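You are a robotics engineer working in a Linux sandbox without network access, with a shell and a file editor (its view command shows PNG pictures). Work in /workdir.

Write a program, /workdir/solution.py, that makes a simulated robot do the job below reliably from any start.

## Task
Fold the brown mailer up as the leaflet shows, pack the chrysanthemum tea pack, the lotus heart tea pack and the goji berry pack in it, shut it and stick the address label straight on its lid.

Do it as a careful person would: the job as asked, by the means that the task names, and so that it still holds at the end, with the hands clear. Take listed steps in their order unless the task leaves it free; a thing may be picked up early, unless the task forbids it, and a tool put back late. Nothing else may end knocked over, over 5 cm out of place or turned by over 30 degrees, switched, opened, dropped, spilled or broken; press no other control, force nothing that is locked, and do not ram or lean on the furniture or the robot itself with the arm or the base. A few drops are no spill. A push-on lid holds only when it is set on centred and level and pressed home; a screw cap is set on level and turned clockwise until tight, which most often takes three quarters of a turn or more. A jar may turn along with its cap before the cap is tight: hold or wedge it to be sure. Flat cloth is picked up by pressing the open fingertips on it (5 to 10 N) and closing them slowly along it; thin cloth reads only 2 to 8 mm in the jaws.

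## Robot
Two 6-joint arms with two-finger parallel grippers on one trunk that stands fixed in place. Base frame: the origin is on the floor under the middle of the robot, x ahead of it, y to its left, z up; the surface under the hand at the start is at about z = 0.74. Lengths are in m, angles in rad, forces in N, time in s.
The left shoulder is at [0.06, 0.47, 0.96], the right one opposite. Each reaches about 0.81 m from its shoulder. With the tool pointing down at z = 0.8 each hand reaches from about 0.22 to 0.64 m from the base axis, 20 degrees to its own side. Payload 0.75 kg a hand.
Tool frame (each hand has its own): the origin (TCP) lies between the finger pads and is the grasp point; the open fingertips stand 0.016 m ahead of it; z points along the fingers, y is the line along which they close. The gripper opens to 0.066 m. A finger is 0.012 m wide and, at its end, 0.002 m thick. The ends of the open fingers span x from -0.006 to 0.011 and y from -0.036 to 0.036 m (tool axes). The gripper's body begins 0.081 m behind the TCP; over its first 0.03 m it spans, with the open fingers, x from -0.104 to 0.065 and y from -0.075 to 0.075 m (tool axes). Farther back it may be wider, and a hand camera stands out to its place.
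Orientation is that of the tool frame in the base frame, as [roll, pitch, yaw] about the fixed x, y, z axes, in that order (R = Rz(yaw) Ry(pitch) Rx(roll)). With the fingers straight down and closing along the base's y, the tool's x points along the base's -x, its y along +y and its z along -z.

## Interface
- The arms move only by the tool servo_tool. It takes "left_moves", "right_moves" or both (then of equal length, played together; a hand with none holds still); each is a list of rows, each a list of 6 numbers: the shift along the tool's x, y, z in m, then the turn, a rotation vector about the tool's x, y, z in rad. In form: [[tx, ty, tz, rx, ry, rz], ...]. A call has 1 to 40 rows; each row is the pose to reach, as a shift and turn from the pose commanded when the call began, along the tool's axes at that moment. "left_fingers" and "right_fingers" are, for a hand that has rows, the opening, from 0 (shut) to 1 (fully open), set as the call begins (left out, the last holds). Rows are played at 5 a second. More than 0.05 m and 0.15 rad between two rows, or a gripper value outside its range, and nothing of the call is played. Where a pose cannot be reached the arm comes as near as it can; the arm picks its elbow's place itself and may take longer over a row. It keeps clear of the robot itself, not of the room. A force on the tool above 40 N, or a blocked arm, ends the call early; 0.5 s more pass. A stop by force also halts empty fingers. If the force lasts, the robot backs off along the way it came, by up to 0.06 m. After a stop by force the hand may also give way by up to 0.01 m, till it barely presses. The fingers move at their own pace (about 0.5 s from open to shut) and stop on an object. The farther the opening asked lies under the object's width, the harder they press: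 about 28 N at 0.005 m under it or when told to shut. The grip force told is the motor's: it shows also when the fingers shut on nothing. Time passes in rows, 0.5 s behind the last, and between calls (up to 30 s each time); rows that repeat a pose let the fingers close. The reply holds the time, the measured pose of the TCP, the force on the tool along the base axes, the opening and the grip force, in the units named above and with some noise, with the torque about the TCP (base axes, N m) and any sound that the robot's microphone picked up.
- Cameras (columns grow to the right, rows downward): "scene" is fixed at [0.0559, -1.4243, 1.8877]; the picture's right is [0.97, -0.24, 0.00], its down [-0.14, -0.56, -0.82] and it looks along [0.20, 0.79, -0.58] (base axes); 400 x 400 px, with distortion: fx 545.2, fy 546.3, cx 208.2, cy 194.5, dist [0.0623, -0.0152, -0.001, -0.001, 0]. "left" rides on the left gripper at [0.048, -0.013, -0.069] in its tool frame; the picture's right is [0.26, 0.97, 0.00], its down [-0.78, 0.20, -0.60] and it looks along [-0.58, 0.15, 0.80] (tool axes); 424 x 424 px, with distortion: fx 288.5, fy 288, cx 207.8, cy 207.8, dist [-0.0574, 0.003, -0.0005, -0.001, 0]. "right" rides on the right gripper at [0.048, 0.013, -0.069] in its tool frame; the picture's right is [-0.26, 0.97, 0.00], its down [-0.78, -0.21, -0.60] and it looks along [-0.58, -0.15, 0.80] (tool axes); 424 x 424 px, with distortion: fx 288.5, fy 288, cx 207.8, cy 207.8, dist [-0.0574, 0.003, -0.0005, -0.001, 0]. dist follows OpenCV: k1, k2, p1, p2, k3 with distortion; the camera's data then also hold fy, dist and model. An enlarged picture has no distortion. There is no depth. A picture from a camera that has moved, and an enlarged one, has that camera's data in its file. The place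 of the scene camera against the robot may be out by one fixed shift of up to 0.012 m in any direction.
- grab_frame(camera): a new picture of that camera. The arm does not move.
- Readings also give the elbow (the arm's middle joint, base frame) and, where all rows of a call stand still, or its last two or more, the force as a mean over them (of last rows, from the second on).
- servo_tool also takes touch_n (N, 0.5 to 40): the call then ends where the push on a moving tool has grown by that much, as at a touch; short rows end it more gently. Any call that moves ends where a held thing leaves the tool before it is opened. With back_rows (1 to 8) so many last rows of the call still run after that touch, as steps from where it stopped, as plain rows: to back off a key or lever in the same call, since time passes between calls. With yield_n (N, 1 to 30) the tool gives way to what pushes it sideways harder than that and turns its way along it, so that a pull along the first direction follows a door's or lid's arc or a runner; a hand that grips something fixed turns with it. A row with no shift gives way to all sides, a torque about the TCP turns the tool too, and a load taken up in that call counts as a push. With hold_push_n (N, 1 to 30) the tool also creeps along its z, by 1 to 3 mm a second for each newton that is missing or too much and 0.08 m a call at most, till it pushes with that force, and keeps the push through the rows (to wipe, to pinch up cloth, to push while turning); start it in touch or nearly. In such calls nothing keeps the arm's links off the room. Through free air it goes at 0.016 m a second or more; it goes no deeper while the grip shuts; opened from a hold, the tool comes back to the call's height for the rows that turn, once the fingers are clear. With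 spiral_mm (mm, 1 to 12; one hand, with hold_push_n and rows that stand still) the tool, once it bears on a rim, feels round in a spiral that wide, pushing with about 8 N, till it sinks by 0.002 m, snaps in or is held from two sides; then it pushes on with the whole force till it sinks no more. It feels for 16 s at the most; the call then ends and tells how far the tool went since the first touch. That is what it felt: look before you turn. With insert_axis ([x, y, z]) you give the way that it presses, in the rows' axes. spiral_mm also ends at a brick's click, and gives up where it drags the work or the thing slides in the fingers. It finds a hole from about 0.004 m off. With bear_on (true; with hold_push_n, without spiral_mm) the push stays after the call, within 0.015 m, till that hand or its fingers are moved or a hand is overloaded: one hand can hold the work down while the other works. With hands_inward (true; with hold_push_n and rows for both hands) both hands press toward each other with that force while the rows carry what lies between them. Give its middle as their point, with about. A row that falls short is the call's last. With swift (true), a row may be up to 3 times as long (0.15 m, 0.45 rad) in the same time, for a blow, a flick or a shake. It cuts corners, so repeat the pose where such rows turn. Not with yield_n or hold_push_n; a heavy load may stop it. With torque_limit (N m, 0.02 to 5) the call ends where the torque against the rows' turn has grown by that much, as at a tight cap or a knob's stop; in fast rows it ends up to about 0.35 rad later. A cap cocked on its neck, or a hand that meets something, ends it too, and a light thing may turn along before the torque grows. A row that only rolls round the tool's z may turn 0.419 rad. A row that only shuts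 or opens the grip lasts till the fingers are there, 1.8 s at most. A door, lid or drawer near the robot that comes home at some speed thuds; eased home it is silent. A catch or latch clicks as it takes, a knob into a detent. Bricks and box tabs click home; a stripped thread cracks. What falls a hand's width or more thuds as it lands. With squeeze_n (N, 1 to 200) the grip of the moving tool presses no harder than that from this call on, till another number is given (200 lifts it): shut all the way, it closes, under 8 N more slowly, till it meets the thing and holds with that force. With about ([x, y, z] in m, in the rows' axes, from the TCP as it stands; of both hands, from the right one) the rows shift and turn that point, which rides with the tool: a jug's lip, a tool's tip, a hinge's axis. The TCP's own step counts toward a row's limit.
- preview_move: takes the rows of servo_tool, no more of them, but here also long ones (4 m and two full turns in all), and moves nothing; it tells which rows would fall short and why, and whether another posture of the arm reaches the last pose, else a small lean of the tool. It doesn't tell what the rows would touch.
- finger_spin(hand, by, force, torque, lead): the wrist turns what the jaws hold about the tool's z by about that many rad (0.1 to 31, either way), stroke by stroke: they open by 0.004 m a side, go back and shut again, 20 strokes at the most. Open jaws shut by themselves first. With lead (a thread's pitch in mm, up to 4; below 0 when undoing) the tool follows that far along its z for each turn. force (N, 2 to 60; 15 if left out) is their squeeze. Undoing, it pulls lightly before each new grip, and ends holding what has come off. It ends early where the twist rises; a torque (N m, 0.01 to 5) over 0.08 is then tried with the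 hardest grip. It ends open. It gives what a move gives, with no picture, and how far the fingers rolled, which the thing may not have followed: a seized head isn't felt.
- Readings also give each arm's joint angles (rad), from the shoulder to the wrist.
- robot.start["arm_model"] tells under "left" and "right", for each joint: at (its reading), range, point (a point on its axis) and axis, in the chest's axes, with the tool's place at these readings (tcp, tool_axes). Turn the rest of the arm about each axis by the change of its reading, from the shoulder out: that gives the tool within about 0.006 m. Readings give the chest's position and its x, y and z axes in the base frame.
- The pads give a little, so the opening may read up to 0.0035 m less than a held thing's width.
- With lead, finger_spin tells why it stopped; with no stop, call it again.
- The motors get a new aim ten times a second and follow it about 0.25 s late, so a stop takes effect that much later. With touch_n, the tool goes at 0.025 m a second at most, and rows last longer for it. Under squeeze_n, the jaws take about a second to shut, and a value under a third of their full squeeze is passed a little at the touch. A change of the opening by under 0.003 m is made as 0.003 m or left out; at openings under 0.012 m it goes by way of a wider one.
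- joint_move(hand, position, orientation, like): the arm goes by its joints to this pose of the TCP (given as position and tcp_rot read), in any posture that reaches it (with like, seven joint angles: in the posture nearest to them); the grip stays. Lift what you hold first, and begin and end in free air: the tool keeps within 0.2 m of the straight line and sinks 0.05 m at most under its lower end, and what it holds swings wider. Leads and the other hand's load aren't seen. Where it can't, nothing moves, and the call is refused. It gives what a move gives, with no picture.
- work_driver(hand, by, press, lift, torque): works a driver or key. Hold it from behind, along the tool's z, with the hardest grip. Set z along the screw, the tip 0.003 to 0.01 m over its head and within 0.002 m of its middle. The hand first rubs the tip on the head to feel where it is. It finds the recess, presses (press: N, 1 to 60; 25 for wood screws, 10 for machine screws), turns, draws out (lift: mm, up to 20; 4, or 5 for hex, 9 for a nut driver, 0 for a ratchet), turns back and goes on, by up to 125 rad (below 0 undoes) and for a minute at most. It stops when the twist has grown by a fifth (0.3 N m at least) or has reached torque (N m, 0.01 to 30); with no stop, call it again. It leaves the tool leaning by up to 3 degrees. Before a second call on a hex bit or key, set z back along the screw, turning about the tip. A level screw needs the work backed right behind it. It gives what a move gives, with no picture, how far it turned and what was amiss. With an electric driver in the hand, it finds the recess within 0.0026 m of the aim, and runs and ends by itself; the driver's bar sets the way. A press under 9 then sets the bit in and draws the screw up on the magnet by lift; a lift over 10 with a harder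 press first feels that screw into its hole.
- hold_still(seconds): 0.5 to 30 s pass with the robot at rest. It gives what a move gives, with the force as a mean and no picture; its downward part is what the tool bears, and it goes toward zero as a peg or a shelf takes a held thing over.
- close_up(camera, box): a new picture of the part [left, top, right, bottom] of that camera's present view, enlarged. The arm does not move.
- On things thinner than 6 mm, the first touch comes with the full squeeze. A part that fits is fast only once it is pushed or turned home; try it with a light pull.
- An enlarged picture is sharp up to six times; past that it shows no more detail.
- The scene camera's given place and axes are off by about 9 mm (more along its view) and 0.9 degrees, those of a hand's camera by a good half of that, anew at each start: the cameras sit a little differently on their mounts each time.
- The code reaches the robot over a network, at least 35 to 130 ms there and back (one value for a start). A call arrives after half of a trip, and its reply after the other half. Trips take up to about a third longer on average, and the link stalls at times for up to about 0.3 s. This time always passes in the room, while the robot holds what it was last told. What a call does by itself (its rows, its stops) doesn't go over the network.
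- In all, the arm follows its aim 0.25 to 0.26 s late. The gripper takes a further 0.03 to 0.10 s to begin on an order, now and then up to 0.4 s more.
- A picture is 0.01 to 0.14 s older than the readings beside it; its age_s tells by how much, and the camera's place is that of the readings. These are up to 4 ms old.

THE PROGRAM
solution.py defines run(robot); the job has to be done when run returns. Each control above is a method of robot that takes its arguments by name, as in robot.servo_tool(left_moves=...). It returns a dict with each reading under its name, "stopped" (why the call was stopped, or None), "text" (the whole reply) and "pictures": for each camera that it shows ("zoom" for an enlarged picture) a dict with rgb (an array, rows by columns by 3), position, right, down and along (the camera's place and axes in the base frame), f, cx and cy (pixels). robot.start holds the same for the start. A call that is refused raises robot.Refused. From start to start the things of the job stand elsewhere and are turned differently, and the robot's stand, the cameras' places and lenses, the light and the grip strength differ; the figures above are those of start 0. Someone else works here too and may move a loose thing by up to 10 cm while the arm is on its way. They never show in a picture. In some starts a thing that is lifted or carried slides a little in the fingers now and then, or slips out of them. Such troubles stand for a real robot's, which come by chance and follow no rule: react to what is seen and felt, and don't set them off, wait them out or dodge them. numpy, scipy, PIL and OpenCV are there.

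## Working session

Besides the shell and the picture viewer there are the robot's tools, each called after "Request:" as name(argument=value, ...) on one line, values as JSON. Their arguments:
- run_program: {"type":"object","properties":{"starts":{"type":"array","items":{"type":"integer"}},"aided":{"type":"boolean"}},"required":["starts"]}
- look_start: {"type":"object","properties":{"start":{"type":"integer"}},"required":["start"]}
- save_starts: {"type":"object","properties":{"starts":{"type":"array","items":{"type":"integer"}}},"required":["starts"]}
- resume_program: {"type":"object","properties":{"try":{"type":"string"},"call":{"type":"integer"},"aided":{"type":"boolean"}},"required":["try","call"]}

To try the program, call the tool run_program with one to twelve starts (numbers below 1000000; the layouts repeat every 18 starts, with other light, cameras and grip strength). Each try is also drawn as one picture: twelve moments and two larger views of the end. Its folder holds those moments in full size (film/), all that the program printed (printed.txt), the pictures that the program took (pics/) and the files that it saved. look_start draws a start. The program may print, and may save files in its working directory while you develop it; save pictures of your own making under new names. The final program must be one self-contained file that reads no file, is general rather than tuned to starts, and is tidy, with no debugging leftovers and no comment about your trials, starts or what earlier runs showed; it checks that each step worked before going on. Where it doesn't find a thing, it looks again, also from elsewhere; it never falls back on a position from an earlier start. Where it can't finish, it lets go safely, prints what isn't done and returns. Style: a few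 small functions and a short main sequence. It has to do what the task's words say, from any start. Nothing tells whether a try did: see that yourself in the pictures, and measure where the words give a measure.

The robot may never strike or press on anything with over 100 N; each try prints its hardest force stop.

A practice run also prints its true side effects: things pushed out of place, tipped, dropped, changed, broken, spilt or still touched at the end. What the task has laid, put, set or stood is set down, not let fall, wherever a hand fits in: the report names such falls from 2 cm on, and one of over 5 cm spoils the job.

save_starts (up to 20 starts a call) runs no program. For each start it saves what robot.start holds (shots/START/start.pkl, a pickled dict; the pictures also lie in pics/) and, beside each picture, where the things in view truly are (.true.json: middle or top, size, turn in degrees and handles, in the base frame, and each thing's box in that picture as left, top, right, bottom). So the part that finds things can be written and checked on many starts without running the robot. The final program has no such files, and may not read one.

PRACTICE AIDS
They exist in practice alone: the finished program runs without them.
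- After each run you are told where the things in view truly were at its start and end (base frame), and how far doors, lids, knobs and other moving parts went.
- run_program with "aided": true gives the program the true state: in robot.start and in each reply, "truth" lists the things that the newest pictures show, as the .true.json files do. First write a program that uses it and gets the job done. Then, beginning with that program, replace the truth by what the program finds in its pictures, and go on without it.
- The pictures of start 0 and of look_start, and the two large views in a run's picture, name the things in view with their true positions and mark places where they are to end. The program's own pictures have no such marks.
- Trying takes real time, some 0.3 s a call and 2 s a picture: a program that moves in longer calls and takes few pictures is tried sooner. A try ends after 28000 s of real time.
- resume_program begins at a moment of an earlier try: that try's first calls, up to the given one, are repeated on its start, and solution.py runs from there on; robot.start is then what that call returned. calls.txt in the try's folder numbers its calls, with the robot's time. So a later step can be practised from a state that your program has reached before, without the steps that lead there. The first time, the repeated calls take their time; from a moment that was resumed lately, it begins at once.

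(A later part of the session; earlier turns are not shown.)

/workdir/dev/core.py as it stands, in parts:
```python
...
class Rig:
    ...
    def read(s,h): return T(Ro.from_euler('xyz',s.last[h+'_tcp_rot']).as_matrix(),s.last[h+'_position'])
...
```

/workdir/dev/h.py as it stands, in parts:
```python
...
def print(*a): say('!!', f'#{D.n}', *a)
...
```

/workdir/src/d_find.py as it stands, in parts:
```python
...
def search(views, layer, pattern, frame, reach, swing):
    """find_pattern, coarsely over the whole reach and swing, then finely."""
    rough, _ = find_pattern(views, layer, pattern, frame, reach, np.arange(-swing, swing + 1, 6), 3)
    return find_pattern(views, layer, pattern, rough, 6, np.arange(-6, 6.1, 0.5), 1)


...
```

Request:
run_program(starts=[1,5,6,9,11,15], aided=true)

```text
start 1: the program ran to its end; ended at 763 s after 437 calls; force stops 0; side effects: none; picture: runs/067_start1/film.png
truly, at the start (base frame, m): brown mailer middle [0.359, 0.017, 0.741], turned -120.0 degrees; chrysanthemum tea pack middle [0.442, 0.427, 0.756], turned -132.0 degrees; brown mailer inside top [0.362, 0.015, 0.743], turned -120.0 degrees; lotus heart tea pack middle [0.504, 0.364, 0.756], turned -139.0 degrees; goji berry pack middle [0.566, 0.302, 0.756], turned -133.0 degrees; address label middle [0.42, -0.42, 0.815], turned -81.0 degrees; brown mailer right outer wall middle [0.294, -0.097, 0.741], turned to 0.0 degrees (shut 90.0, open 0.0); brown mailer right back ear middle [0.377, -0.133, 0.741], turned to 0.0 degrees (shut 90.0, open 0.0); brown mailer right wall top middle [0.276, -0.128, 0.741], turned to -0.0 degrees (shut 90.0, open 0.0); brown mailer back wall middle [0.438, -0.029, 0.741], turned to -0.0 degrees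 (shut 90.0, open 0.0); brown mailer right inner wall middle [0.258, -0.159, 0.741], turned to -0.0 degrees (shut 90.0, open 0.0); brown mailer right front ear middle [0.22, -0.044, 0.741], turned to -0.0 degrees (shut 90.0, open 0.0); brown mailer right lid wing middle [0.461, -0.17, 0.741], turned to 0.0 degrees (shut 90.0, open 0.0); brown mailer front wall middle [0.279, 0.062, 0.741], turned to 0.0 degrees (shut 90.0, open 0.0); brown mailer lid middle [0.516, -0.073, 0.741], turned to -0.0 degrees (shut 90.0, open 0.0); brown mailer left back ear middle [0.497, 0.077, 0.741], turned to 0.0 degrees (shut 90.0, open 0.0)
truly, at the end (base frame, m): brown mailer middle [0.332, -0.006, 0.741], turned -89.0 degrees; chrysanthemum tea pack middle [0.442, 0.427, 0.756], turned -132.0 degrees; brown mailer inside top [0.336, -0.006, 0.743], turned -89.0 degrees; lotus heart tea pack middle [0.504, 0.364, 0.756], turned -139.0 degrees; goji berry pack middle [0.566, 0.302, 0.756], turned -133.0 degrees; address label middle [0.42, -0.42, 0.815], turned -81.0 degrees; brown mailer left wall top middle [0.331, 0.089, 0.806], turned to 91.1 degrees (shut 90.0, open 0.0); brown mailer left front ear middle [0.298, 0.089, 0.773], turned to 89.5 degrees (shut 90.0, open 0.0); brown mailer left lid wing middle [0.39, 0.106, 0.865], turned to 0.0 degrees (shut 90.0, open 0.0); brown mailer left inner wall middle [0.331, 0.085, 0.774], turned to 88.3 degrees (shut 90.0, open 0.0); brown mailer left outer wall middle [0.331, 0.092, 0.774], turned to 89.6 degrees (shut 90.0, open 0.0); brown mailer front wall middle [0.273, -0.007, 0.774], turned to 90.3 degrees (shut 90.0, open 0.0); brown mailer lid middle [0.392, -0.005, 0.864], turned to -0.1 degrees (shut 90.0, open 0.0);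 brown mailer tuck flap middle [0.393, -0.005, 0.95], turned to -0.1 degrees (shut 90.0, open 0.0); brown mailer back wall middle [0.391, -0.005, 0.774], turned to 89.7 degrees (shut 90.0, open 0.0); brown mailer right lid wing middle [0.394, -0.116, 0.864], turned to -1.3 degrees (shut 90.0, open 0.0)
truly, parts that move: brown mailer right outer wall turns from 90 (shut) to 0 (open) degrees: 0 at the start, -5 to 0.7 on the way, 0.7 at the end; brown mailer right back ear turns from 90 (shut) to 0 (open) degrees: 0 at the start, -28.4 to 163.7 on the way, 93.2 at the end; brown mailer right wall top turns from 90 (shut) to 0 (open) degrees: -0 at the start, -0.2 to 1.1 on the way, -0.2 at the end; brown mailer back wall turns from 90 (shut) to 0 (open) degrees: -0 at the start, -0 to 148.5 on the way, 89.7 at the end; brown mailer right inner wall turns from 90 (shut) to 0 (open) degrees: -0 at the start, -0.3 to 2.6 on the way, -0.3 at the end; brown mailer right front ear turns from 90 (shut) to 0 (open) degrees: -0 at the start, -23.8 to 158.6 on the way, 91.7 at the end; brown mailer right lid wing turns from 90 (shut) to 0 (open) degrees: 0 at the start, -2.8 to 3.4 on the way, -1.3 at the end; brown mailer front wall turns from 90 (shut) to 0 (open) degrees: 0 at the start, 0 to 145.2 on the way, 90.3 at the end

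start 5: the program ran to its end; ended at 720 s after 417 calls; force stops 1, the hardest at 43 N; side effects: none; picture: runs/067_start5/film.png
truly, at the start (base frame, m): brown mailer middle [0.277, -0.013, 0.741], turned -90.0 degrees; chrysanthemum tea pack middle [0.399, 0.431, 0.756], turned -136.0 degrees; brown mailer inside top [0.281, -0.013, 0.743], turned -90.0 degrees; lotus heart tea pack middle [0.457, 0.364, 0.756], turned -143.0 degrees; goji berry pack middle [0.514, 0.297, 0.756], turned -137.0 degrees; address label middle [0.308, -0.415, 0.815], turned -121.0 degrees; brown mailer back wall middle [0.369, -0.012, 0.741], turned to -0.0 degrees (shut 90.0, open 0.0); brown mailer front wall middle [0.186, -0.013, 0.741], turned to 0.0 degrees (shut 90.0, open 0.0); brown mailer right outer wall middle [0.278, -0.144, 0.741], turned to 0.0 degrees (shut 90.0, open 0.0); tea board middle [0.457, 0.364, 0.744], turned -139.0 degrees; brown mailer left outer wall middle [0.277, 0.118, 0.741], turned to 0.0 degrees (shut 90.0, open 0.0); brown mailer right back ear middle [0.368, -0.133, 0.741], turned to 0.0 degrees (shut 90.0, open 0.0); brown mailer left back ear middle [0.367, 0.109, 0.741], turned to 0.0 degrees (shut 90.0, open 0.0); brown mailer right front ear middle [0.188, -0.134, 0.741], turned to -0.0 degrees (shut 90.0, open 0.0); brown mailer left front ear middle [0.187, 0.108, 0.741], turned to -0.0 degrees (shut 90.0, open 0.0); brown mailer right wall top middle [0.278, -0.179, 0.741], turned to -0.0 degrees (shut 90.0, open 0.0)
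truly, at the end (base frame, m): brown mailer middle [0.326, -0.011, 0.741], turned -89.0 degrees; brown mailer inside top [0.33, -0.011, 0.743], turned -89.0 degrees; lotus heart tea pack middle [0.457, 0.364, 0.756], turned -143.0 degrees; goji berry pack middle [0.514, 0.297, 0.756], turned -137.0 degrees; address label middle [0.308, -0.415, 0.815], turned -121.0 degrees; brown mailer tuck flap middle [0.39, -0.009, 0.95], turned to -0.0 degrees (shut 90.0, open 0.0); brown mailer right lid wing middle [0.39, -0.121, 0.864], turned to 0.8 degrees (shut 90.0, open 0.0); brown mailer lid middle [0.388, -0.01, 0.864], turned to 0.4 degrees (shut 90.0, open 0.0); brown mailer left lid wing middle [0.386, 0.102, 0.865], turned to -0.0 degrees (shut 90.0, open 0.0); brown mailer left wall top middle [0.324, 0.084, 0.806], turned to 94.5 degrees (shut 90.0, open 0.0); brown mailer right front ear middle [0.265, -0.133, 0.773], turned to -9.9 degrees (shut 90.0, open 0.0); brown mailer left outer wall middle [0.324, 0.088, 0.774], turned to 89.6 degrees (shut 90.0, open 0.0); brown mailer front wall middle [0.267, -0.012, 0.774], turned to 89.4 degrees (shut 90.0, open 0.0); brown mailer left inner wall middle [0.324, 0.08, 0.774], turned to 84.9 degrees (shut 90.0, open 0.0); brown mailer right back ear middle [0.395, -0.13, 0.772], turned to -14.1 degrees (shut 90.0, open 0.0); brown mailer right outer wall middle [0.329, -0.142, 0.742], turned to 0.5 degrees (shut 90.0, open 0.0)
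truly, parts that move: brown mailer back wall turns from 90 (shut) to 0 (open) degrees: -0 at the start, -0 to 152.4 on the way, 88.4 at the end; brown mailer front wall turns from 90 (shut) to 0 (open) degrees: 0 at the start, 0 to 145.3 on the way, 89.4 at the end; brown mailer right outer wall turns from 90 (shut) to 0 (open) degrees: 0 at the start, 0 to 2.7 on the way, 0.5 at the end; brown mailer left outer wall turns from 90 (shut) to 0 (open) degrees: 0 at the start, -0.2 to 90.4 on the way, 89.6 at the end; brown mailer right back ear turns from 90 (shut) to 0 (open) degrees: 0 at the start, -43.6 to 0 on the way, -14.1 at the end; brown mailer left back ear turns from 90 (shut) to 0 (open) degrees: 0 at the start, -43.6 to 152.2 on the way, 89.5 at the end; brown mailer right front ear turns from 90 (shut) to 0 (open) degrees: -0 at the start, -24.4 to -0 on the way, -9.9 at the end; brown mailer left front ear turns from 90 (shut) to 0 (open) degrees: -0 at the start, -24.4 to 153.3 on the way, 89.5 at the end

start 6: the program ran to its end; ended at 294 s after 170 calls; force stops 0; side effects: none; picture: runs/067_start6/film.png
truly, at the start (base frame, m): brown mailer middle [0.312, 0.101, 0.741], turned -96.0 degrees; chrysanthemum tea pack middle [0.397, 0.464, 0.756], turned -88.0 degrees; brown mailer inside top [0.316, 0.1, 0.743], turned -96.0 degrees; lotus heart tea pack middle [0.485, 0.462, 0.756], turned -95.0 degrees; goji berry pack middle [0.573, 0.46, 0.756], turned -89.0 degrees; address label middle [0.339, -0.233, 0.815], turned -108.0 degrees; brown mailer right outer wall middle [0.299, -0.03, 0.741], turned to 0.0 degrees (shut 90.0, open 0.0); brown mailer right front ear middle [0.21, -0.011, 0.741], turned to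 -0.0 degrees (shut 90.0, open 0.0); brown mailer front wall middle [0.221, 0.11, 0.741], turned to 0.0 degrees (shut 90.0, open 0.0); brown mailer right wall top middle [0.295, -0.065, 0.741], turned to -0.0 degrees (shut 90.0, open 0.0); brown mailer right back ear middle [0.389, -0.029, 0.741], turned to 0.0 degrees (shut 90.0, open 0.0); brown mailer back wall middle [0.403, 0.091, 0.741], turned to -0.0 degrees (shut 90.0, open 0.0); brown mailer right inner wall middle [0.292, -0.101, 0.741], turned to -0.0 degrees (shut 90.0, open 0.0); brown mailer left outer wall middle [0.325, 0.231, 0.741], turned to 0.0 degrees (shut 90.0, open 0.0); brown mailer left front ear middle [0.234, 0.23, 0.741], turned to -0.0 degrees (shut 90.0, open 0.0); brown mailer right lid wing middle [0.482, -0.028, 0.741], turned to 0.0 degrees (shut 90.0, open 0.0)
truly, at the end (base frame, m): brown mailer middle [0.388, 0.096, 0.741], turned -86.0 degrees; chrysanthemum tea pack middle [0.397, 0.464, 0.756], turned -88.0 degrees; brown mailer inside top [0.392, 0.096, 0.743], turned -86.0 degrees; lotus heart tea pack middle [0.485, 0.462, 0.756], turned -95.0 degrees; goji berry pack middle [0.573, 0.46, 0.756], turned -89.0 degrees; address label middle [0.339, -0.233, 0.815], turned -108.0 degrees; brown mailer front wall middle [0.297, 0.09, 0.742], turned to 0.2 degrees (shut 90.0, open 0.0); brown mailer left outer wall middle [0.379, 0.227, 0.742], turned to 0.3 degrees (shut 90.0, open 0.0); brown mailer back wall middle [0.472, 0.102, 0.762], turned to 38.3 degrees (shut 90.0, open 0.0); brown mailer left front ear middle [0.29, 0.211, 0.742], turned to 0.0 degrees (shut 90.0, open 0.0); brown mailer left back ear middle [0.463, 0.223, 0.761], turned to 0.0 degrees (shut 90.0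, open 0.0); brown mailer left wall top middle [0.377, 0.262, 0.742], turned to 0.2 degrees (shut 90.0, open 0.0); brown mailer lid middle [0.542, 0.106, 0.818], turned to 0.3 degrees (shut 90.0, open 0.0); brown mailer left lid wing middle [0.535, 0.217, 0.818], turned to 1.2 degrees (shut 90.0, open 0.0); brown mailer left inner wall middle [0.374, 0.298, 0.742], turned to -0.0 degrees (shut 90.0, open 0.0); brown mailer right outer wall middle [0.397, -0.035, 0.742], turned to 0.0 degrees (shut 90.0, open 0.0)
truly, parts that move: brown mailer right outer wall turns from 90 (shut) to 0 (open) degrees: 0 at the start, 0 to 0.1 on the way, 0 at the end; brown mailer right front ear turns from 90 (shut) to 0 (open) degrees: -0 at the start, -0 to -0 on the way, 0 at the end; brown mailer front wall turns from 90 (shut) to 0 (open) degrees: 0 at the start, 0 to 0.5 on the way, 0.2 at the end; brown mailer right wall top turns from 90 (shut) to 0 (open) degrees: -0 at the start, -0 to 0.3 on the way, 0.2 at the end; brown mailer right back ear turns from 90 (shut) to 0 (open) degrees: 0 at the start, 0 to 0 on the way, 0 at the end; brown mailer back wall turns from 90 (shut) to 0 (open) degrees: -0 at the start, -0 to 93.6 on the way, 38.3 at the end; brown mailer right inner wall turns from 90 (shut) to 0 (open) degrees: -0 at the start, -0 to -0 on the way, -0 at the end; brown mailer left outer wall turns from 90 (shut) to 0 (open) degrees: 0 at the start, 0 to 0.4 on the way, 0.3 at the end

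start 9: the program ran to its end; ended at 383 s after 269 calls; force stops 0; side effects: none; picture: runs/067_start9/film.png
truly, at the start (base frame, m): brown mailer middle [0.331, 0.136, 0.741], turned -119.0 degrees; chrysanthemum tea pack middle [0.344, 0.609, 0.756], turned 171.0 degrees; brown mailer inside top [0.334, 0.134, 0.743], turned -119.0 degrees; lotus heart tea pack middle [0.325, 0.523, 0.756], turned 164.0 degrees; goji berry pack middle [0.307, 0.437, 0.756], turned 170.0 degrees; address label middle [0.327, -0.232, 0.815], turned -67.0 degrees; brown mailer right outer wall middle [0.268, 0.021, 0.741], turned to 0.0 degrees (shut 90.0, open 0.0); brown mailer right wall top middle [0.251, -0.011, 0.741], turned to -0.0 degrees (shut 90.0, open 0.0); brown mailer right back ear middle [0.352, -0.014, 0.741], turned to 0.0 degrees (shut 90.0, open 0.0); brown mailer right inner wall middle [0.234, -0.042, 0.741], turned to -0.0 degrees (shut 90.0, open 0.0); brown mailer back wall middle [0.411, 0.092, 0.741], turned to -0.0 degrees (shut 90.0, open 0.0); brown mailer front wall middle [0.25, 0.179, 0.741], turned to 0.0 degrees (shut 90.0, open 0.0); brown mailer right lid wing middle [0.437, -0.049, 0.741], turned to 0.0 degrees (shut 90.0, open 0.0); brown mailer left front ear middle [0.309, 0.285, 0.741], turned to -0.0 degrees (shut 90.0, open 0.0); brown mailer lid middle [0.49, 0.049, 0.741], turned to -0.0 degrees (shut 90.0, open 0.0); brown mailer left inner wall middle [0.427, 0.313, 0.742], turned to -0.0 degrees (shut 90.0, open 0.0)
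truly, at the end (base frame, m): brown mailer middle [0.284, 0.123, 0.741], turned -92.0 degrees; chrysanthemum tea pack middle [0.344, 0.609, 0.756], turned 171.0 degrees; brown mailer inside top [0.288, 0.123, 0.743], turned -92.0 degrees; lotus heart tea pack middle [0.325, 0.523, 0.756], turned 164.0 degrees; goji berry pack middle [0.307, 0.437, 0.756], turned 170.0 degrees; address label middle [0.327, -0.232, 0.815], turned -67.0 degrees; brown mailer left front ear middle [0.222, 0.247, 0.772], turned to -11.0 degrees (shut 90.0, open 0.0); brown mailer right front ear middle [0.211, 0.005, 0.772], turned to -11.0 degrees (shut 90.0, open 0.0); brown mailer right wall top middle [0.277, -0.044, 0.742], turned to -0.2 degrees (shut 90.0, open 0.0); brown mailer right inner wall middle [0.275, -0.079, 0.742], turned to 0.2 degrees (shut 90.0, open 0.0); brown mailer left wall top middle [0.291, 0.29, 0.742], turned to -0.1 degrees (shut 90.0, open 0.0); brown mailer right outer wall middle [0.278, -0.008, 0.742], turned to 0.0 degrees (shut 90.0, open 0.0); brown mailer left outer wall middle [0.289, 0.254, 0.742], turned to 0.1 degrees (shut 90.0, open 0.0); brown mailer left inner wall middle [0.292, 0.325, 0.742], turned to 0.1 degrees (shut 90.0, open 0.0); brown mailer front wall middle [0.221, 0.126, 0.774], turned to 84.0 degrees (shut 90.0, open 0.0); brown mailer right back ear middle [0.361, -0.002, 0.761], turned to 0.0 degrees (shut 90.0, open 0.0)
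truly, parts that move: brown mailer right outer wall turns from 90 (shut) to 0 (open) degrees: 0 at the start, 0 to 0.5 on the way, 0 at the end; brown mailer right wall top turns from 90 (shut) to 0 (open) degrees: -0 at the start, -0.2 to 0.2 on the way, -0.2 at the end; brown mailer right back ear turns from 90 (shut) to 0 (open) degrees: 0 at the start, 0 to 0 on the way, 0 at the end; brown mailer right inner wall turns from 90 (shut) to 0 (open) degrees: -0 at the start, -0 to 0.2 on the way, 0.2 at the end; brown mailer back wall turns from 90 (shut) to 0 (open) degrees: -0 at the start, -0 to 95.2 on the way, 39.9 at the end; brown mailer front wall turns from 90 (shut) to 0 (open) degrees: 0 at the start, 0 to 146.6 on the way, 84 at the end; brown mailer right lid wing turns from 90 (shut) to 0 (open) degrees: 0 at the start, -0.1 to 0 on the way, -0.1 at the end; brown mailer left front ear turns from 90 (shut) to 0 (open) degrees: -0 at the start, -27.9 to -0 on the way, -11 at the end

start 11: the program ran to its end; ended at 594 s after 341 calls; force stops 0; side effects: none; picture: runs/067_start11/film.png
truly, at the start (base frame, m): brown mailer middle [0.354, -0.093, 0.741], turned -63.0 degrees; chrysanthemum tea pack middle [0.339, 0.283, 0.756], turned -58.0 degrees; brown mailer inside top [0.357, -0.091, 0.743], turned -63.0 degrees; lotus heart tea pack middle [0.416, 0.325, 0.756], turned -65.0 degrees; goji berry pack middle [0.493, 0.367, 0.756], turned -59.0 degrees; address label middle [0.374, -0.466, 0.815], turned -107.0 degrees; brown mailer right outer wall middle [0.412, -0.21, 0.741], turned to 0.0 degrees (shut 90.0, open 0.0); brown mailer right wall top middle [0.428, -0.242, 0.741], turned to -0.0 degrees (shut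 90.0, open 0.0); brown mailer right front ear middle [0.327, -0.242, 0.741], turned to -0.0 degrees (shut 90.0, open 0.0); brown mailer right back ear middle [0.489, -0.161, 0.741], turned to 0.0 degrees (shut 90.0, open 0.0); brown mailer left back ear middle [0.38, 0.056, 0.741], turned to 0.0 degrees (shut 90.0, open 0.0); brown mailer left lid wing middle [0.467, 0.088, 0.741], turned to 0.0 degrees (shut 90.0, open 0.0); brown mailer front wall middle [0.272, -0.134, 0.741], turned to 0.0 degrees (shut 90.0, open 0.0); brown mailer right inner wall middle [0.444, -0.274, 0.741], turned to -0.0 degrees (shut 90.0, open 0.0); brown mailer back wall middle [0.436, -0.052, 0.741], turned to -0.0 degrees (shut 90.0, open 0.0); brown mailer left inner wall middle [0.263, 0.088, 0.742], turned to -0.0 degrees (shut 90.0, open 0.0)
truly, at the end (base frame, m): brown mailer middle [0.364, -0.062, 0.742], turned -89.0 degrees; chrysanthemum tea pack middle [0.339, 0.283, 0.756], turned -58.0 degrees; brown mailer inside top [0.368, -0.062, 0.743], turned -89.0 degrees; lotus heart tea pack middle [0.416, 0.325, 0.756], turned -65.0 degrees; goji berry pack middle [0.493, 0.367, 0.756], turned -59.0 degrees; address label middle [0.374, -0.466, 0.815], turned -107.0 degrees; brown mailer right front ear middle [0.293, -0.184, 0.769], turned to -10.5 degrees (shut 90.0, open 0.0); brown mailer front wall middle [0.294, -0.063, 0.772], turned to 69.1 degrees (shut 90.0, open 0.0); brown mailer right lid wing middle [0.464, -0.17, 0.858], turned to 1.2 degrees (shut 90.0, open 0.0); brown mailer right outer wall middle [0.367, -0.193, 0.742], turned to 0.2 degrees (shut 90.0, open 0.0); brown mailer lid middle [0.461, -0.059, 0.858], turned to 0.6 degrees (shut 90.0, open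 0.0); brown mailer right wall top middle [0.368, -0.229, 0.742], turned to 0.1 degrees (shut 90.0, open 0.0); brown mailer right back ear middle [0.443, -0.18, 0.769], turned to -15.4 degrees (shut 90.0, open 0.0); brown mailer left front ear middle [0.316, 0.032, 0.78], turned to 89.9 degrees (shut 90.0, open 0.0); brown mailer back wall middle [0.433, -0.06, 0.772], turned to 71.4 degrees (shut 90.0, open 0.0); brown mailer tuck flap middle [0.488, -0.059, 0.94], turned to -0.0 degrees (shut 90.0, open 0.0)
truly, parts that move: brown mailer right outer wall turns from 90 (shut) to 0 (open) degrees: 0 at the start, 0 to 2 on the way, 0.2 at the end; brown mailer right wall top turns from 90 (shut) to 0 (open) degrees: -0 at the start, -0 to 0.2 on the way, 0.1 at the end; brown mailer right front ear turns from 90 (shut) to 0 (open) degrees: -0 at the start, -25.8 to -0 on the way, -10.5 at the end; brown mailer right back ear turns from 90 (shut) to 0 (open) degrees: 0 at the start, -37.1 to 0 on the way, -15.4 at the end; brown mailer left back ear turns from 90 (shut) to 0 (open) degrees: 0 at the start, -37.1 to 154.7 on the way, 88.8 at the end; brown mailer left lid wing turns from 90 (shut) to 0 (open) degrees: 0 at the start, 0 to 21 on the way, 7.8 at the end; brown mailer front wall turns from 90 (shut) to 0 (open) degrees: 0 at the start, 0 to 145.8 on the way, 69.1 at the end; brown mailer right inner wall turns from 90 (shut) to 0 (open) degrees: -0 at the start, -0 to -0 on the way, -0 at the end

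start 15: the program ran to its end; ended at 758 s after 461 calls; force stops 3, the hardest at 61 N; side effects: none; picture: runs/067_start15/film.png
truly, at the start (base frame, m): brown mailer middle [0.275, 0.037, 0.741], turned -66.0 degrees; chrysanthemum tea pack middle [0.334, 0.383, 0.756], turned -85.0 degrees; brown mailer inside top [0.278, 0.039, 0.743], turned -66.0 degrees; lotus heart tea pack middle [0.422, 0.386, 0.756], turned -92.0 degrees; goji berry pack middle [0.51, 0.389, 0.756], turned -86.0 degrees; address label middle [0.347, -0.357, 0.815], turned -56.0 degrees; brown mailer right back ear middle [0.406, -0.037, 0.741], turned to 0.0 degrees (shut 90.0, open 0.0); brown mailer right outer wall middle [0.328, -0.083, 0.741], turned to 0.0 degrees (shut 90.0, open 0.0); brown mailer back wall middle [0.358, 0.075, 0.741], turned to -0.0 degrees (shut 90.0, open 0.0); brown mailer right wall top middle [0.343, -0.115, 0.741], turned to -0.0 degrees (shut 90.0, open 0.0); brown mailer right lid wing middle [0.486, 0.01, 0.741], turned to 0.0 degrees (shut 90.0, open 0.0); brown mailer right inner wall middle [0.357, -0.147, 0.741], turned to -0.0 degrees (shut 90.0, open 0.0); brown mailer lid middle [0.44, 0.111, 0.741], turned to -0.0 degrees (shut 90.0, open 0.0); brown mailer right front ear middle [0.242, -0.11, 0.741], turned to -0.0 degrees (shut 90.0, open 0.0); brown mailer front wall middle [0.191, 0.0, 0.741], turned to 0.0 degrees (shut 90.0, open 0.0); brown mailer left back ear middle [0.307, 0.185, 0.741], turned to 0.0 degrees (shut 90.0, open 0.0)
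truly, at the end (base frame, m): brown mailer middle [0.328, 0.023, 0.741], turned -93.0 degrees; chrysanthemum tea pack middle [0.334, 0.383, 0.756], turned -85.0 degrees; brown mailer inside top [0.332, 0.023, 0.743], turned -93.0 degrees; lotus heart tea pack middle [0.422, 0.386, 0.756], turned -92.0 degrees; goji berry pack middle [0.51, 0.389, 0.756], turned -86.0 degrees; address label middle [0.347, -0.357, 0.815], turned -56.0 degrees; brown mailer tuck flap middle [0.395, 0.02, 0.95], turned to -0.0 degrees (shut 90.0, open 0.0); brown mailer left lid wing middle [0.397, 0.131, 0.864], turned to -0.0 degrees (shut 90.0, open 0.0); brown mailer right lid wing middle [0.386, -0.091, 0.864], turned to -1.3 degrees (shut 90.0, open 0.0); brown mailer right wall top middle [0.323, -0.072, 0.806], turned to 90.8 degrees (shut 90.0, open 0.0); brown mailer left inner wall middle [0.334, 0.131, 0.806], turned to 62.2 degrees (shut 90.0, open 0.0); brown mailer right outer wall middle [0.323, -0.075, 0.774], turned to 89.6 degrees (shut 90.0, open 0.0); brown mailer right inner wall middle [0.324, -0.068, 0.774], turned to 88.6 degrees (shut 90.0, open 0.0); brown mailer left wall top middle [0.336, 0.162, 0.795], turned to 52.9 degrees (shut 90.0, open 0.0); brown mailer lid middle [0.391, 0.02, 0.864], turned to -0.4 degrees (shut 90.0, open 0.0); brown mailer left front ear middle [0.3, 0.12, 0.773], turned to 88.6 degrees (shut 90.0, open 0.0)
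truly, parts that move: brown mailer right back ear turns from 90 (shut) to 0 (open) degrees: 0 at the start, -31.3 to 161.3 on the way, 89.5 at the end; brown mailer right outer wall turns from 90 (shut) to 0 (open) degrees: 0 at the start, -7.2 to 90.4 on the way, 89.6 at the end; brown mailer back wall turns from 90 (shut) to 0 (open) degrees: -0 at the start, -0 to 149.1 on the way, 88.3 at the end; brown mailer right wall top turns from 90 (shut) to 0 (open) degrees: -0 at the start, -2.7 to 97 on the way, 90.8 at the end; brown mailer right lid wing turns from 90 (shut) to 0 (open) degrees: 0 at the start, -2 to 3.5 on the way, -1.3 at the end; brown mailer right inner wall turns from 90 (shut) to 0 (open) degrees: -0 at the start, -3 to 109.9 on the way, 88.6 at the end; brown mailer lid turns from 90 (shut) to 0 (open) degrees: -0 at the start, -2 to 8.5 on the way, -0.4 at the end; brown mailer right front ear turns from 90 (shut) to 0 (open) degrees: -0 at the start, -28.9 to 154.4 on the way, 89.5 at the end
```

```bash
cd /workdir; cat > lg.sh <<'E'
#!/bin/bash
# lg.sh RUN [from-pattern] : compact logs; plain looks are dropped unless odd
for d in /workdir/runs/$1_start*; do echo "== ${d##*start}"; python3 - $d/log.txt "$2" <<'P'
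import sys,re
L=open(sys.argv[1]).read().splitlines(); on=not sys.argv[2]; out=''
for l in L:
    if sys.argv[2] and re.search(sys.argv[2],l): on=True
    if not on and not l.startswith('!!'): continue
    if re.match(r'\w+ @',l) or l.startswith('cal '): continue
    m=re.match(r'  #(\d+) q(\S+) mv\[(.*?)\] err(?:\[(.*?)\])? (.*) F(\d+)(.*)',l)
    if m:
        n,q,mv,er,a,F,c=m.groups(); big=lambda s,k:s and max(abs(int(x)) for x in s.split())>k
        t=(f' q{q}' if float(q)<.2 else '')+(f' mv[{mv}]' if big(mv,9) else '')+(f' err[{er}]' if big(er,3) else '')+(' '+a if a else '')+(f' F{F}' if int(F)>33 else '')+c
        if t: out+=f' #{n}{t};'
    elif l.startswith('  '): out+=l[1:]
    else: out+='\n'+re.sub(r' t\d+$','',l).replace(' the ',' ').replace(' (the readings are from after stop); commanded pose is now measured one','')[:200]
print(out.strip().replace('-0','0'))
P
done
E
chmod +x lg.sh; ./lg.sh 067
```

```text
== 1
packs [2 2 -179] [2 1 179] [3 1 179] label [-3 -2 -1]
.lift lid @44 #62 mv[10 5 -4]; #100 back=-1/0 lid=0; #114 back=-1/0 lid=0; #129 back=0/0 lid=0; #141 back=-1/0 lid=1; #156 back=10/10 lid=-2; #171 back=41/42 lid=1;
.lift front wall @174 #195 front=52/52;
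.fold front wall @196 #213 front=85/84;
.fold back wall @216 #247 back=85 lid=0;
.fold left front ear @248 #270 LFE=90/90;
.fold left back ear @271 #287 back=68/66 LBE=85/85;
.lift left side @288 #300 back=69/66 LO=46/46;
.set back wall upright @301 #312 back=87/85;
.roll left side in @313 #349 LO=88 LT=104/91 LI=84/88;
.fold right front ear @355 #377 RFE=91/92;
.fold right back ear @378 #396 back=90/90 RBE=92/93;
.lift right side @397 #409 back=90/90 RO=0; #421 back=90/90 RO=0; #433 back=91/90 RO=0;
!! #437 Stopped: could not lift right side. Not done: fold mailer, pack teas, shut lid, stick label on.
end t 763.4 calls 437
== 11
packs [-1 -2 0] [-2 -4 0] [-3 -4 0] label [1 0 1]
.lift lid @44 #82 back=-1/0 lid=0; #95 back=0/0 lid=0; #109 back=-1/0 lid=0; #124 back=0/0 lid=0; #138 back=11/12 lid=-2; #150 back=41/42 lid=2;
.lift front wall @153 #174 front=52/52;
.fold front wall @175 #192 front=85/85;
.fold back wall @195 #226 back=87 lid=-1;
.fold left front ear @227 #249 LFE=90/90;
.fold left back ear @250
!! #263 fold left back ear: stopped in row 1 (left hand): arm was blocked; commanded pose is now measured one #274 mv[10 -10 -2] back=86/85 LBE=27 LW=0/8; #283 mv[14 12 3]; #300 back=72/71 LBE=89/89;
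.lift left side @301 #313 front=92/72 back=72/71 LO=1; #325 front=90/72 back=72/71 LO=1; #337 front=89/72 back=72/71 LO=1;
!! #341 Stopped: could not lift left side. Not done: fold mailer, pack teas, shut lid, stick label on.
end t 594.2 calls 341
== 15
packs [1 2 0] [1 1 -1] [2 1 -1] label [-2 -1 -2]
.lift lid @44 #84 back=10/10 lid=-3; #97 back=42/42 lid=0;
.lift front wall @100 #121 front=52/52;
.fold front wall @122 #139 front=86/86;
.fold back wall @142 #174 back=85 lid=-1;
.fold left front ear @175 #197 LFE=90/90;
.fold left back ear @198 #214 back=70/68 LBE=84/85;
.lift left side @215 #227 back=70/68 LO=46;
.set back wall upright @228 #239 back=87/85;
.roll left side in @240 #283 LO=49 LT=49 LI=63/64;
!! #288 roll left side in: stopped in row 1 (left hand): force on tool passed its limit at 47 N #299 LO=88 LT=103/67 LI=84/50 F37;
.draw mailer into place @305 #313 LT=92/61 LI=87/66; #316 LT=92/60 LI=87/68;
.fold right front ear @317 #332 LT=92/59 LI=87/69 RFE=89/90;
.fold right back ear @333 #351 back=86/86 LT=92/59 LI=87/69 RBE=91;
.lift right side @352 #364 back=86/85 LT=92/56 LI=87/72 RO=0; #376 back=86/85 LT=92/54 LI=87/74 RO=47;
.roll right side in @377 #418 LT=92/54 LI=87/74 RO=87 RT=76 RI=73/88;
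!! #421 roll right side in: stopped in row 3 (right hand): force on tool passed its limit at 61 N #432 LO=90/50 LT=92/53 LI=87/62 RO=88 RT=39 RI=45; #439 LO=90/50 LT=92/53 LI=87/62 RI=47/88;
!! #446 roll right side in: stopped in row 6 (right hand): force on tool passed its limit at 40 N #457 q0.17 mv[-6 -10 -2] err[1 16 0] LO=90/50 LT=92/53 LI=87/62 RO=75 RT=52 RI=43;
!! #461 Stopped: could not roll right side in. Not done: fold mailer, pack teas, shut lid, stick label on.
end t 757.8 calls 461
== 5
packs [0 1 180] [2 1 179] [2 0 179] label [0 -1 -1]
.lift lid @44 #83 back=0/0 lid=0; #97 back=0/0 lid=0; #111 back=0/0 lid=0; #125 back=0/0 lid=0; #139 back=0/0 lid=0; #152 back=0/0 lid=0; #165 back=13/13 lid=-2; #180 back=43/42 lid=0;
.lift front wall @183 #203 front=52/52;
.fold front wall @204 #221 front=85/85;
.fold back wall @224 #255 back=88 lid=-1;
.fold left front ear @256 #278 LFE=88/89;
.fold left back ear @279 #295 back=75/74 LBE=88/88;
.lift left side @296 #308 back=75/74 LO=45;
.set back wall upright @309 #320 back=89/88;
.roll left side in @321 #358 LFE=82/90 LO=88 LT=78/94 LI=56/86; #398 LFE=82/90 LO=87 LT=62/94 LI=91/85;
!! #402 roll left side in: stopped in row 2 (left hand): force on tool passed its limit at 43 N #413 LO=88 LT=77 LI=56 F39;
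!! #417 Stopped: could not roll left side in. Not done: fold mailer, pack teas, shut lid, stick label on.
end t 720.1 calls 417
== 6
packs [0 0 0] [1 -1 180] [2 -1 0] label [-1 0 1]
.lift lid @44 #82 back=11/11 lid=-3; #95 back=49/42 lid=-8;
.lift front wall @98 #119 mv[12 6 2] front=1/0 lid=-9/0; #142 mv[13 6 2] front=1/0; #166 mv[55 14 4] front=1/0 cpu9;
!! #170 Stopped: could not lift front wall. Not done: fold mailer, pack teas, shut lid, stick label on.
end t 294.2 calls 170
== 9
packs [-4 0 180] [-4 -2 180] [-3 -1 -179] label [-3 1 0]
.lift lid @44 #61 mv[10 4 -5]; #97 back=12/12 lid=-2; #110 back=44/43 lid=0;
.lift front wall @113 #135 front=52/51;
.fold front wall @136 #153 front=85/84;
.fold back wall @156
!! #185 fold back wall: beyond a joint's range in right arm #198 mv[-10 4 -2] back=42 lid=-1;
!! #211 fold back wall: beyond a joint's range in right arm #224 mv[-14 5 -2] back=41 lid=-1 RFE=-2/-11; #227 RFE=-2/-11;
!! #254 fold back wall: beyond a joint's range in right arm #267 mv[-14 6 -2] back=41 lid=-1 RFE=-2/-11;
!! #269 Stopped: could not fold back wall. Not done: fold mailer, pack teas, shut lid, stick label on.
end t 383.4 calls 269
```

```bash
cd /workdir && ls && wc -l src/* dev/*.py && cat mk.sh && cat lg.sh
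```

```text
__pycache__
dev
f.sh
geo.py
last.sh
lg.sh
mk.sh
mont.py
pics
runs
shots
solution.py
src
start0
   364 src/a_motion.py
   101 src/b_model.py
   237 src/c_track.py
   202 src/d_find.py
   552 src/e_fold.py
   229 src/f_main.py
     5 dev/an.py
    13 dev/an1.py
    21 dev/an10.py
    29 dev/an11.py
    11 dev/an12.py
    15 dev/an13.py
     9 dev/an14.py
    10 dev/an15.py
    15 dev/an2.py
    12 dev/an3.py
    12 dev/an4.py
    45 dev/an5.py
    33 dev/an6.py
     8 dev/an7.py
    39 dev/an8.py
    18 dev/an9.py
    24 dev/clr.py
   238 dev/core.py
    85 dev/dev.py
   100 dev/dry.py
    14 dev/e.py
    17 dev/e1.py
    25 dev/e10.py
    11 dev/e2.py
    23 dev/e3.py
    24 dev/e4.py
    21 dev/e5.py
    11 dev/e6.py
    23 dev/e7.py
    19 dev/e8.py
    31 dev/e9.py
    14 dev/e_label.py
    13 dev/ed.py
    32 dev/fr.py
    17 dev/fr2.py
   109 dev/h.py
    13 dev/kin0.py
    15 dev/lab.py
    12 dev/lay.py
     8 dev/lg.py
   107 dev/lib.py
    10 dev/lq.py
    22 dev/model.py
    19 dev/off.py
    14 dev/p1.py
   102 dev/plan.py
    31 dev/sel.py
     4 dev/show.py
   185 dev/steps.py
    61 dev/steps_v1.py
     6 dev/t.py
    13 dev/tmp_steps.py
    16 dev/trial.py
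    78 dev/vis0.py
    79 dev/viz.py
  3626 total
#!/bin/bash
# mk.sh [stop label] : dev build;  mk.sh final : the program alone
cd /workdir
if [ "$1" = final ]; then cat src/*.py > solution.py; else cat src/*.py dev/h.py > solution.py; [ -n "$1" ] && echo "STOP = '$1'" >> solution.py; [ -n "$2" ] && cat $2 >> solution.py; fi
python3 -m py_compile solution.py && python3 -m pyflakes solution.py 2>/dev/null | head; true
#!/bin/bash
# lg.sh RUN [from-pattern] : compact logs; plain looks are dropped unless odd
for d in /workdir/runs/$1_start*; do echo "== ${d##*start}"; python3 - $d/log.txt "$2" <<'P'
import sys,re
L=open(sys.argv[1]).read().splitlines(); on=not sys.argv[2]; out=''
for l in L:
    if sys.argv[2] and re.search(sys.argv[2],l): on=True
    if not on and not l.startswith('!!'): continue
    if re.match(r'\w+ @',l) or l.startswith('cal '): continue
    m=re.match(r'  #(\d+) q(\S+) mv\[(.*?)\] err(?:\[(.*?)\])? (.*) F(\d+)(.*)',l)
    if m:
        n,q,mv,er,a,F,c=m.groups(); big=lambda s,k:s and max(abs(int(x)) for x in s.split())>k
        t=(f' q{q}' if float(q)<.2 else '')+(f' mv[{mv}]' if big(mv,9) else '')+(f' err[{er}]' if big(er,3) else '')+(' '+a if a else '')+(f' F{F}' if int(F)>33 else '')+c
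        if t: out+=f' #{n}{t};'
    elif l.startswith('  '): out+=l[1:]
    else: out+='\n'+re.sub(r' t\d+$','',l).replace(' the ',' ').replace(' (the readings are from after stop); commanded pose is now measured one','')[:200]
print(out.strip().replace('-0','0'))
P
done
```

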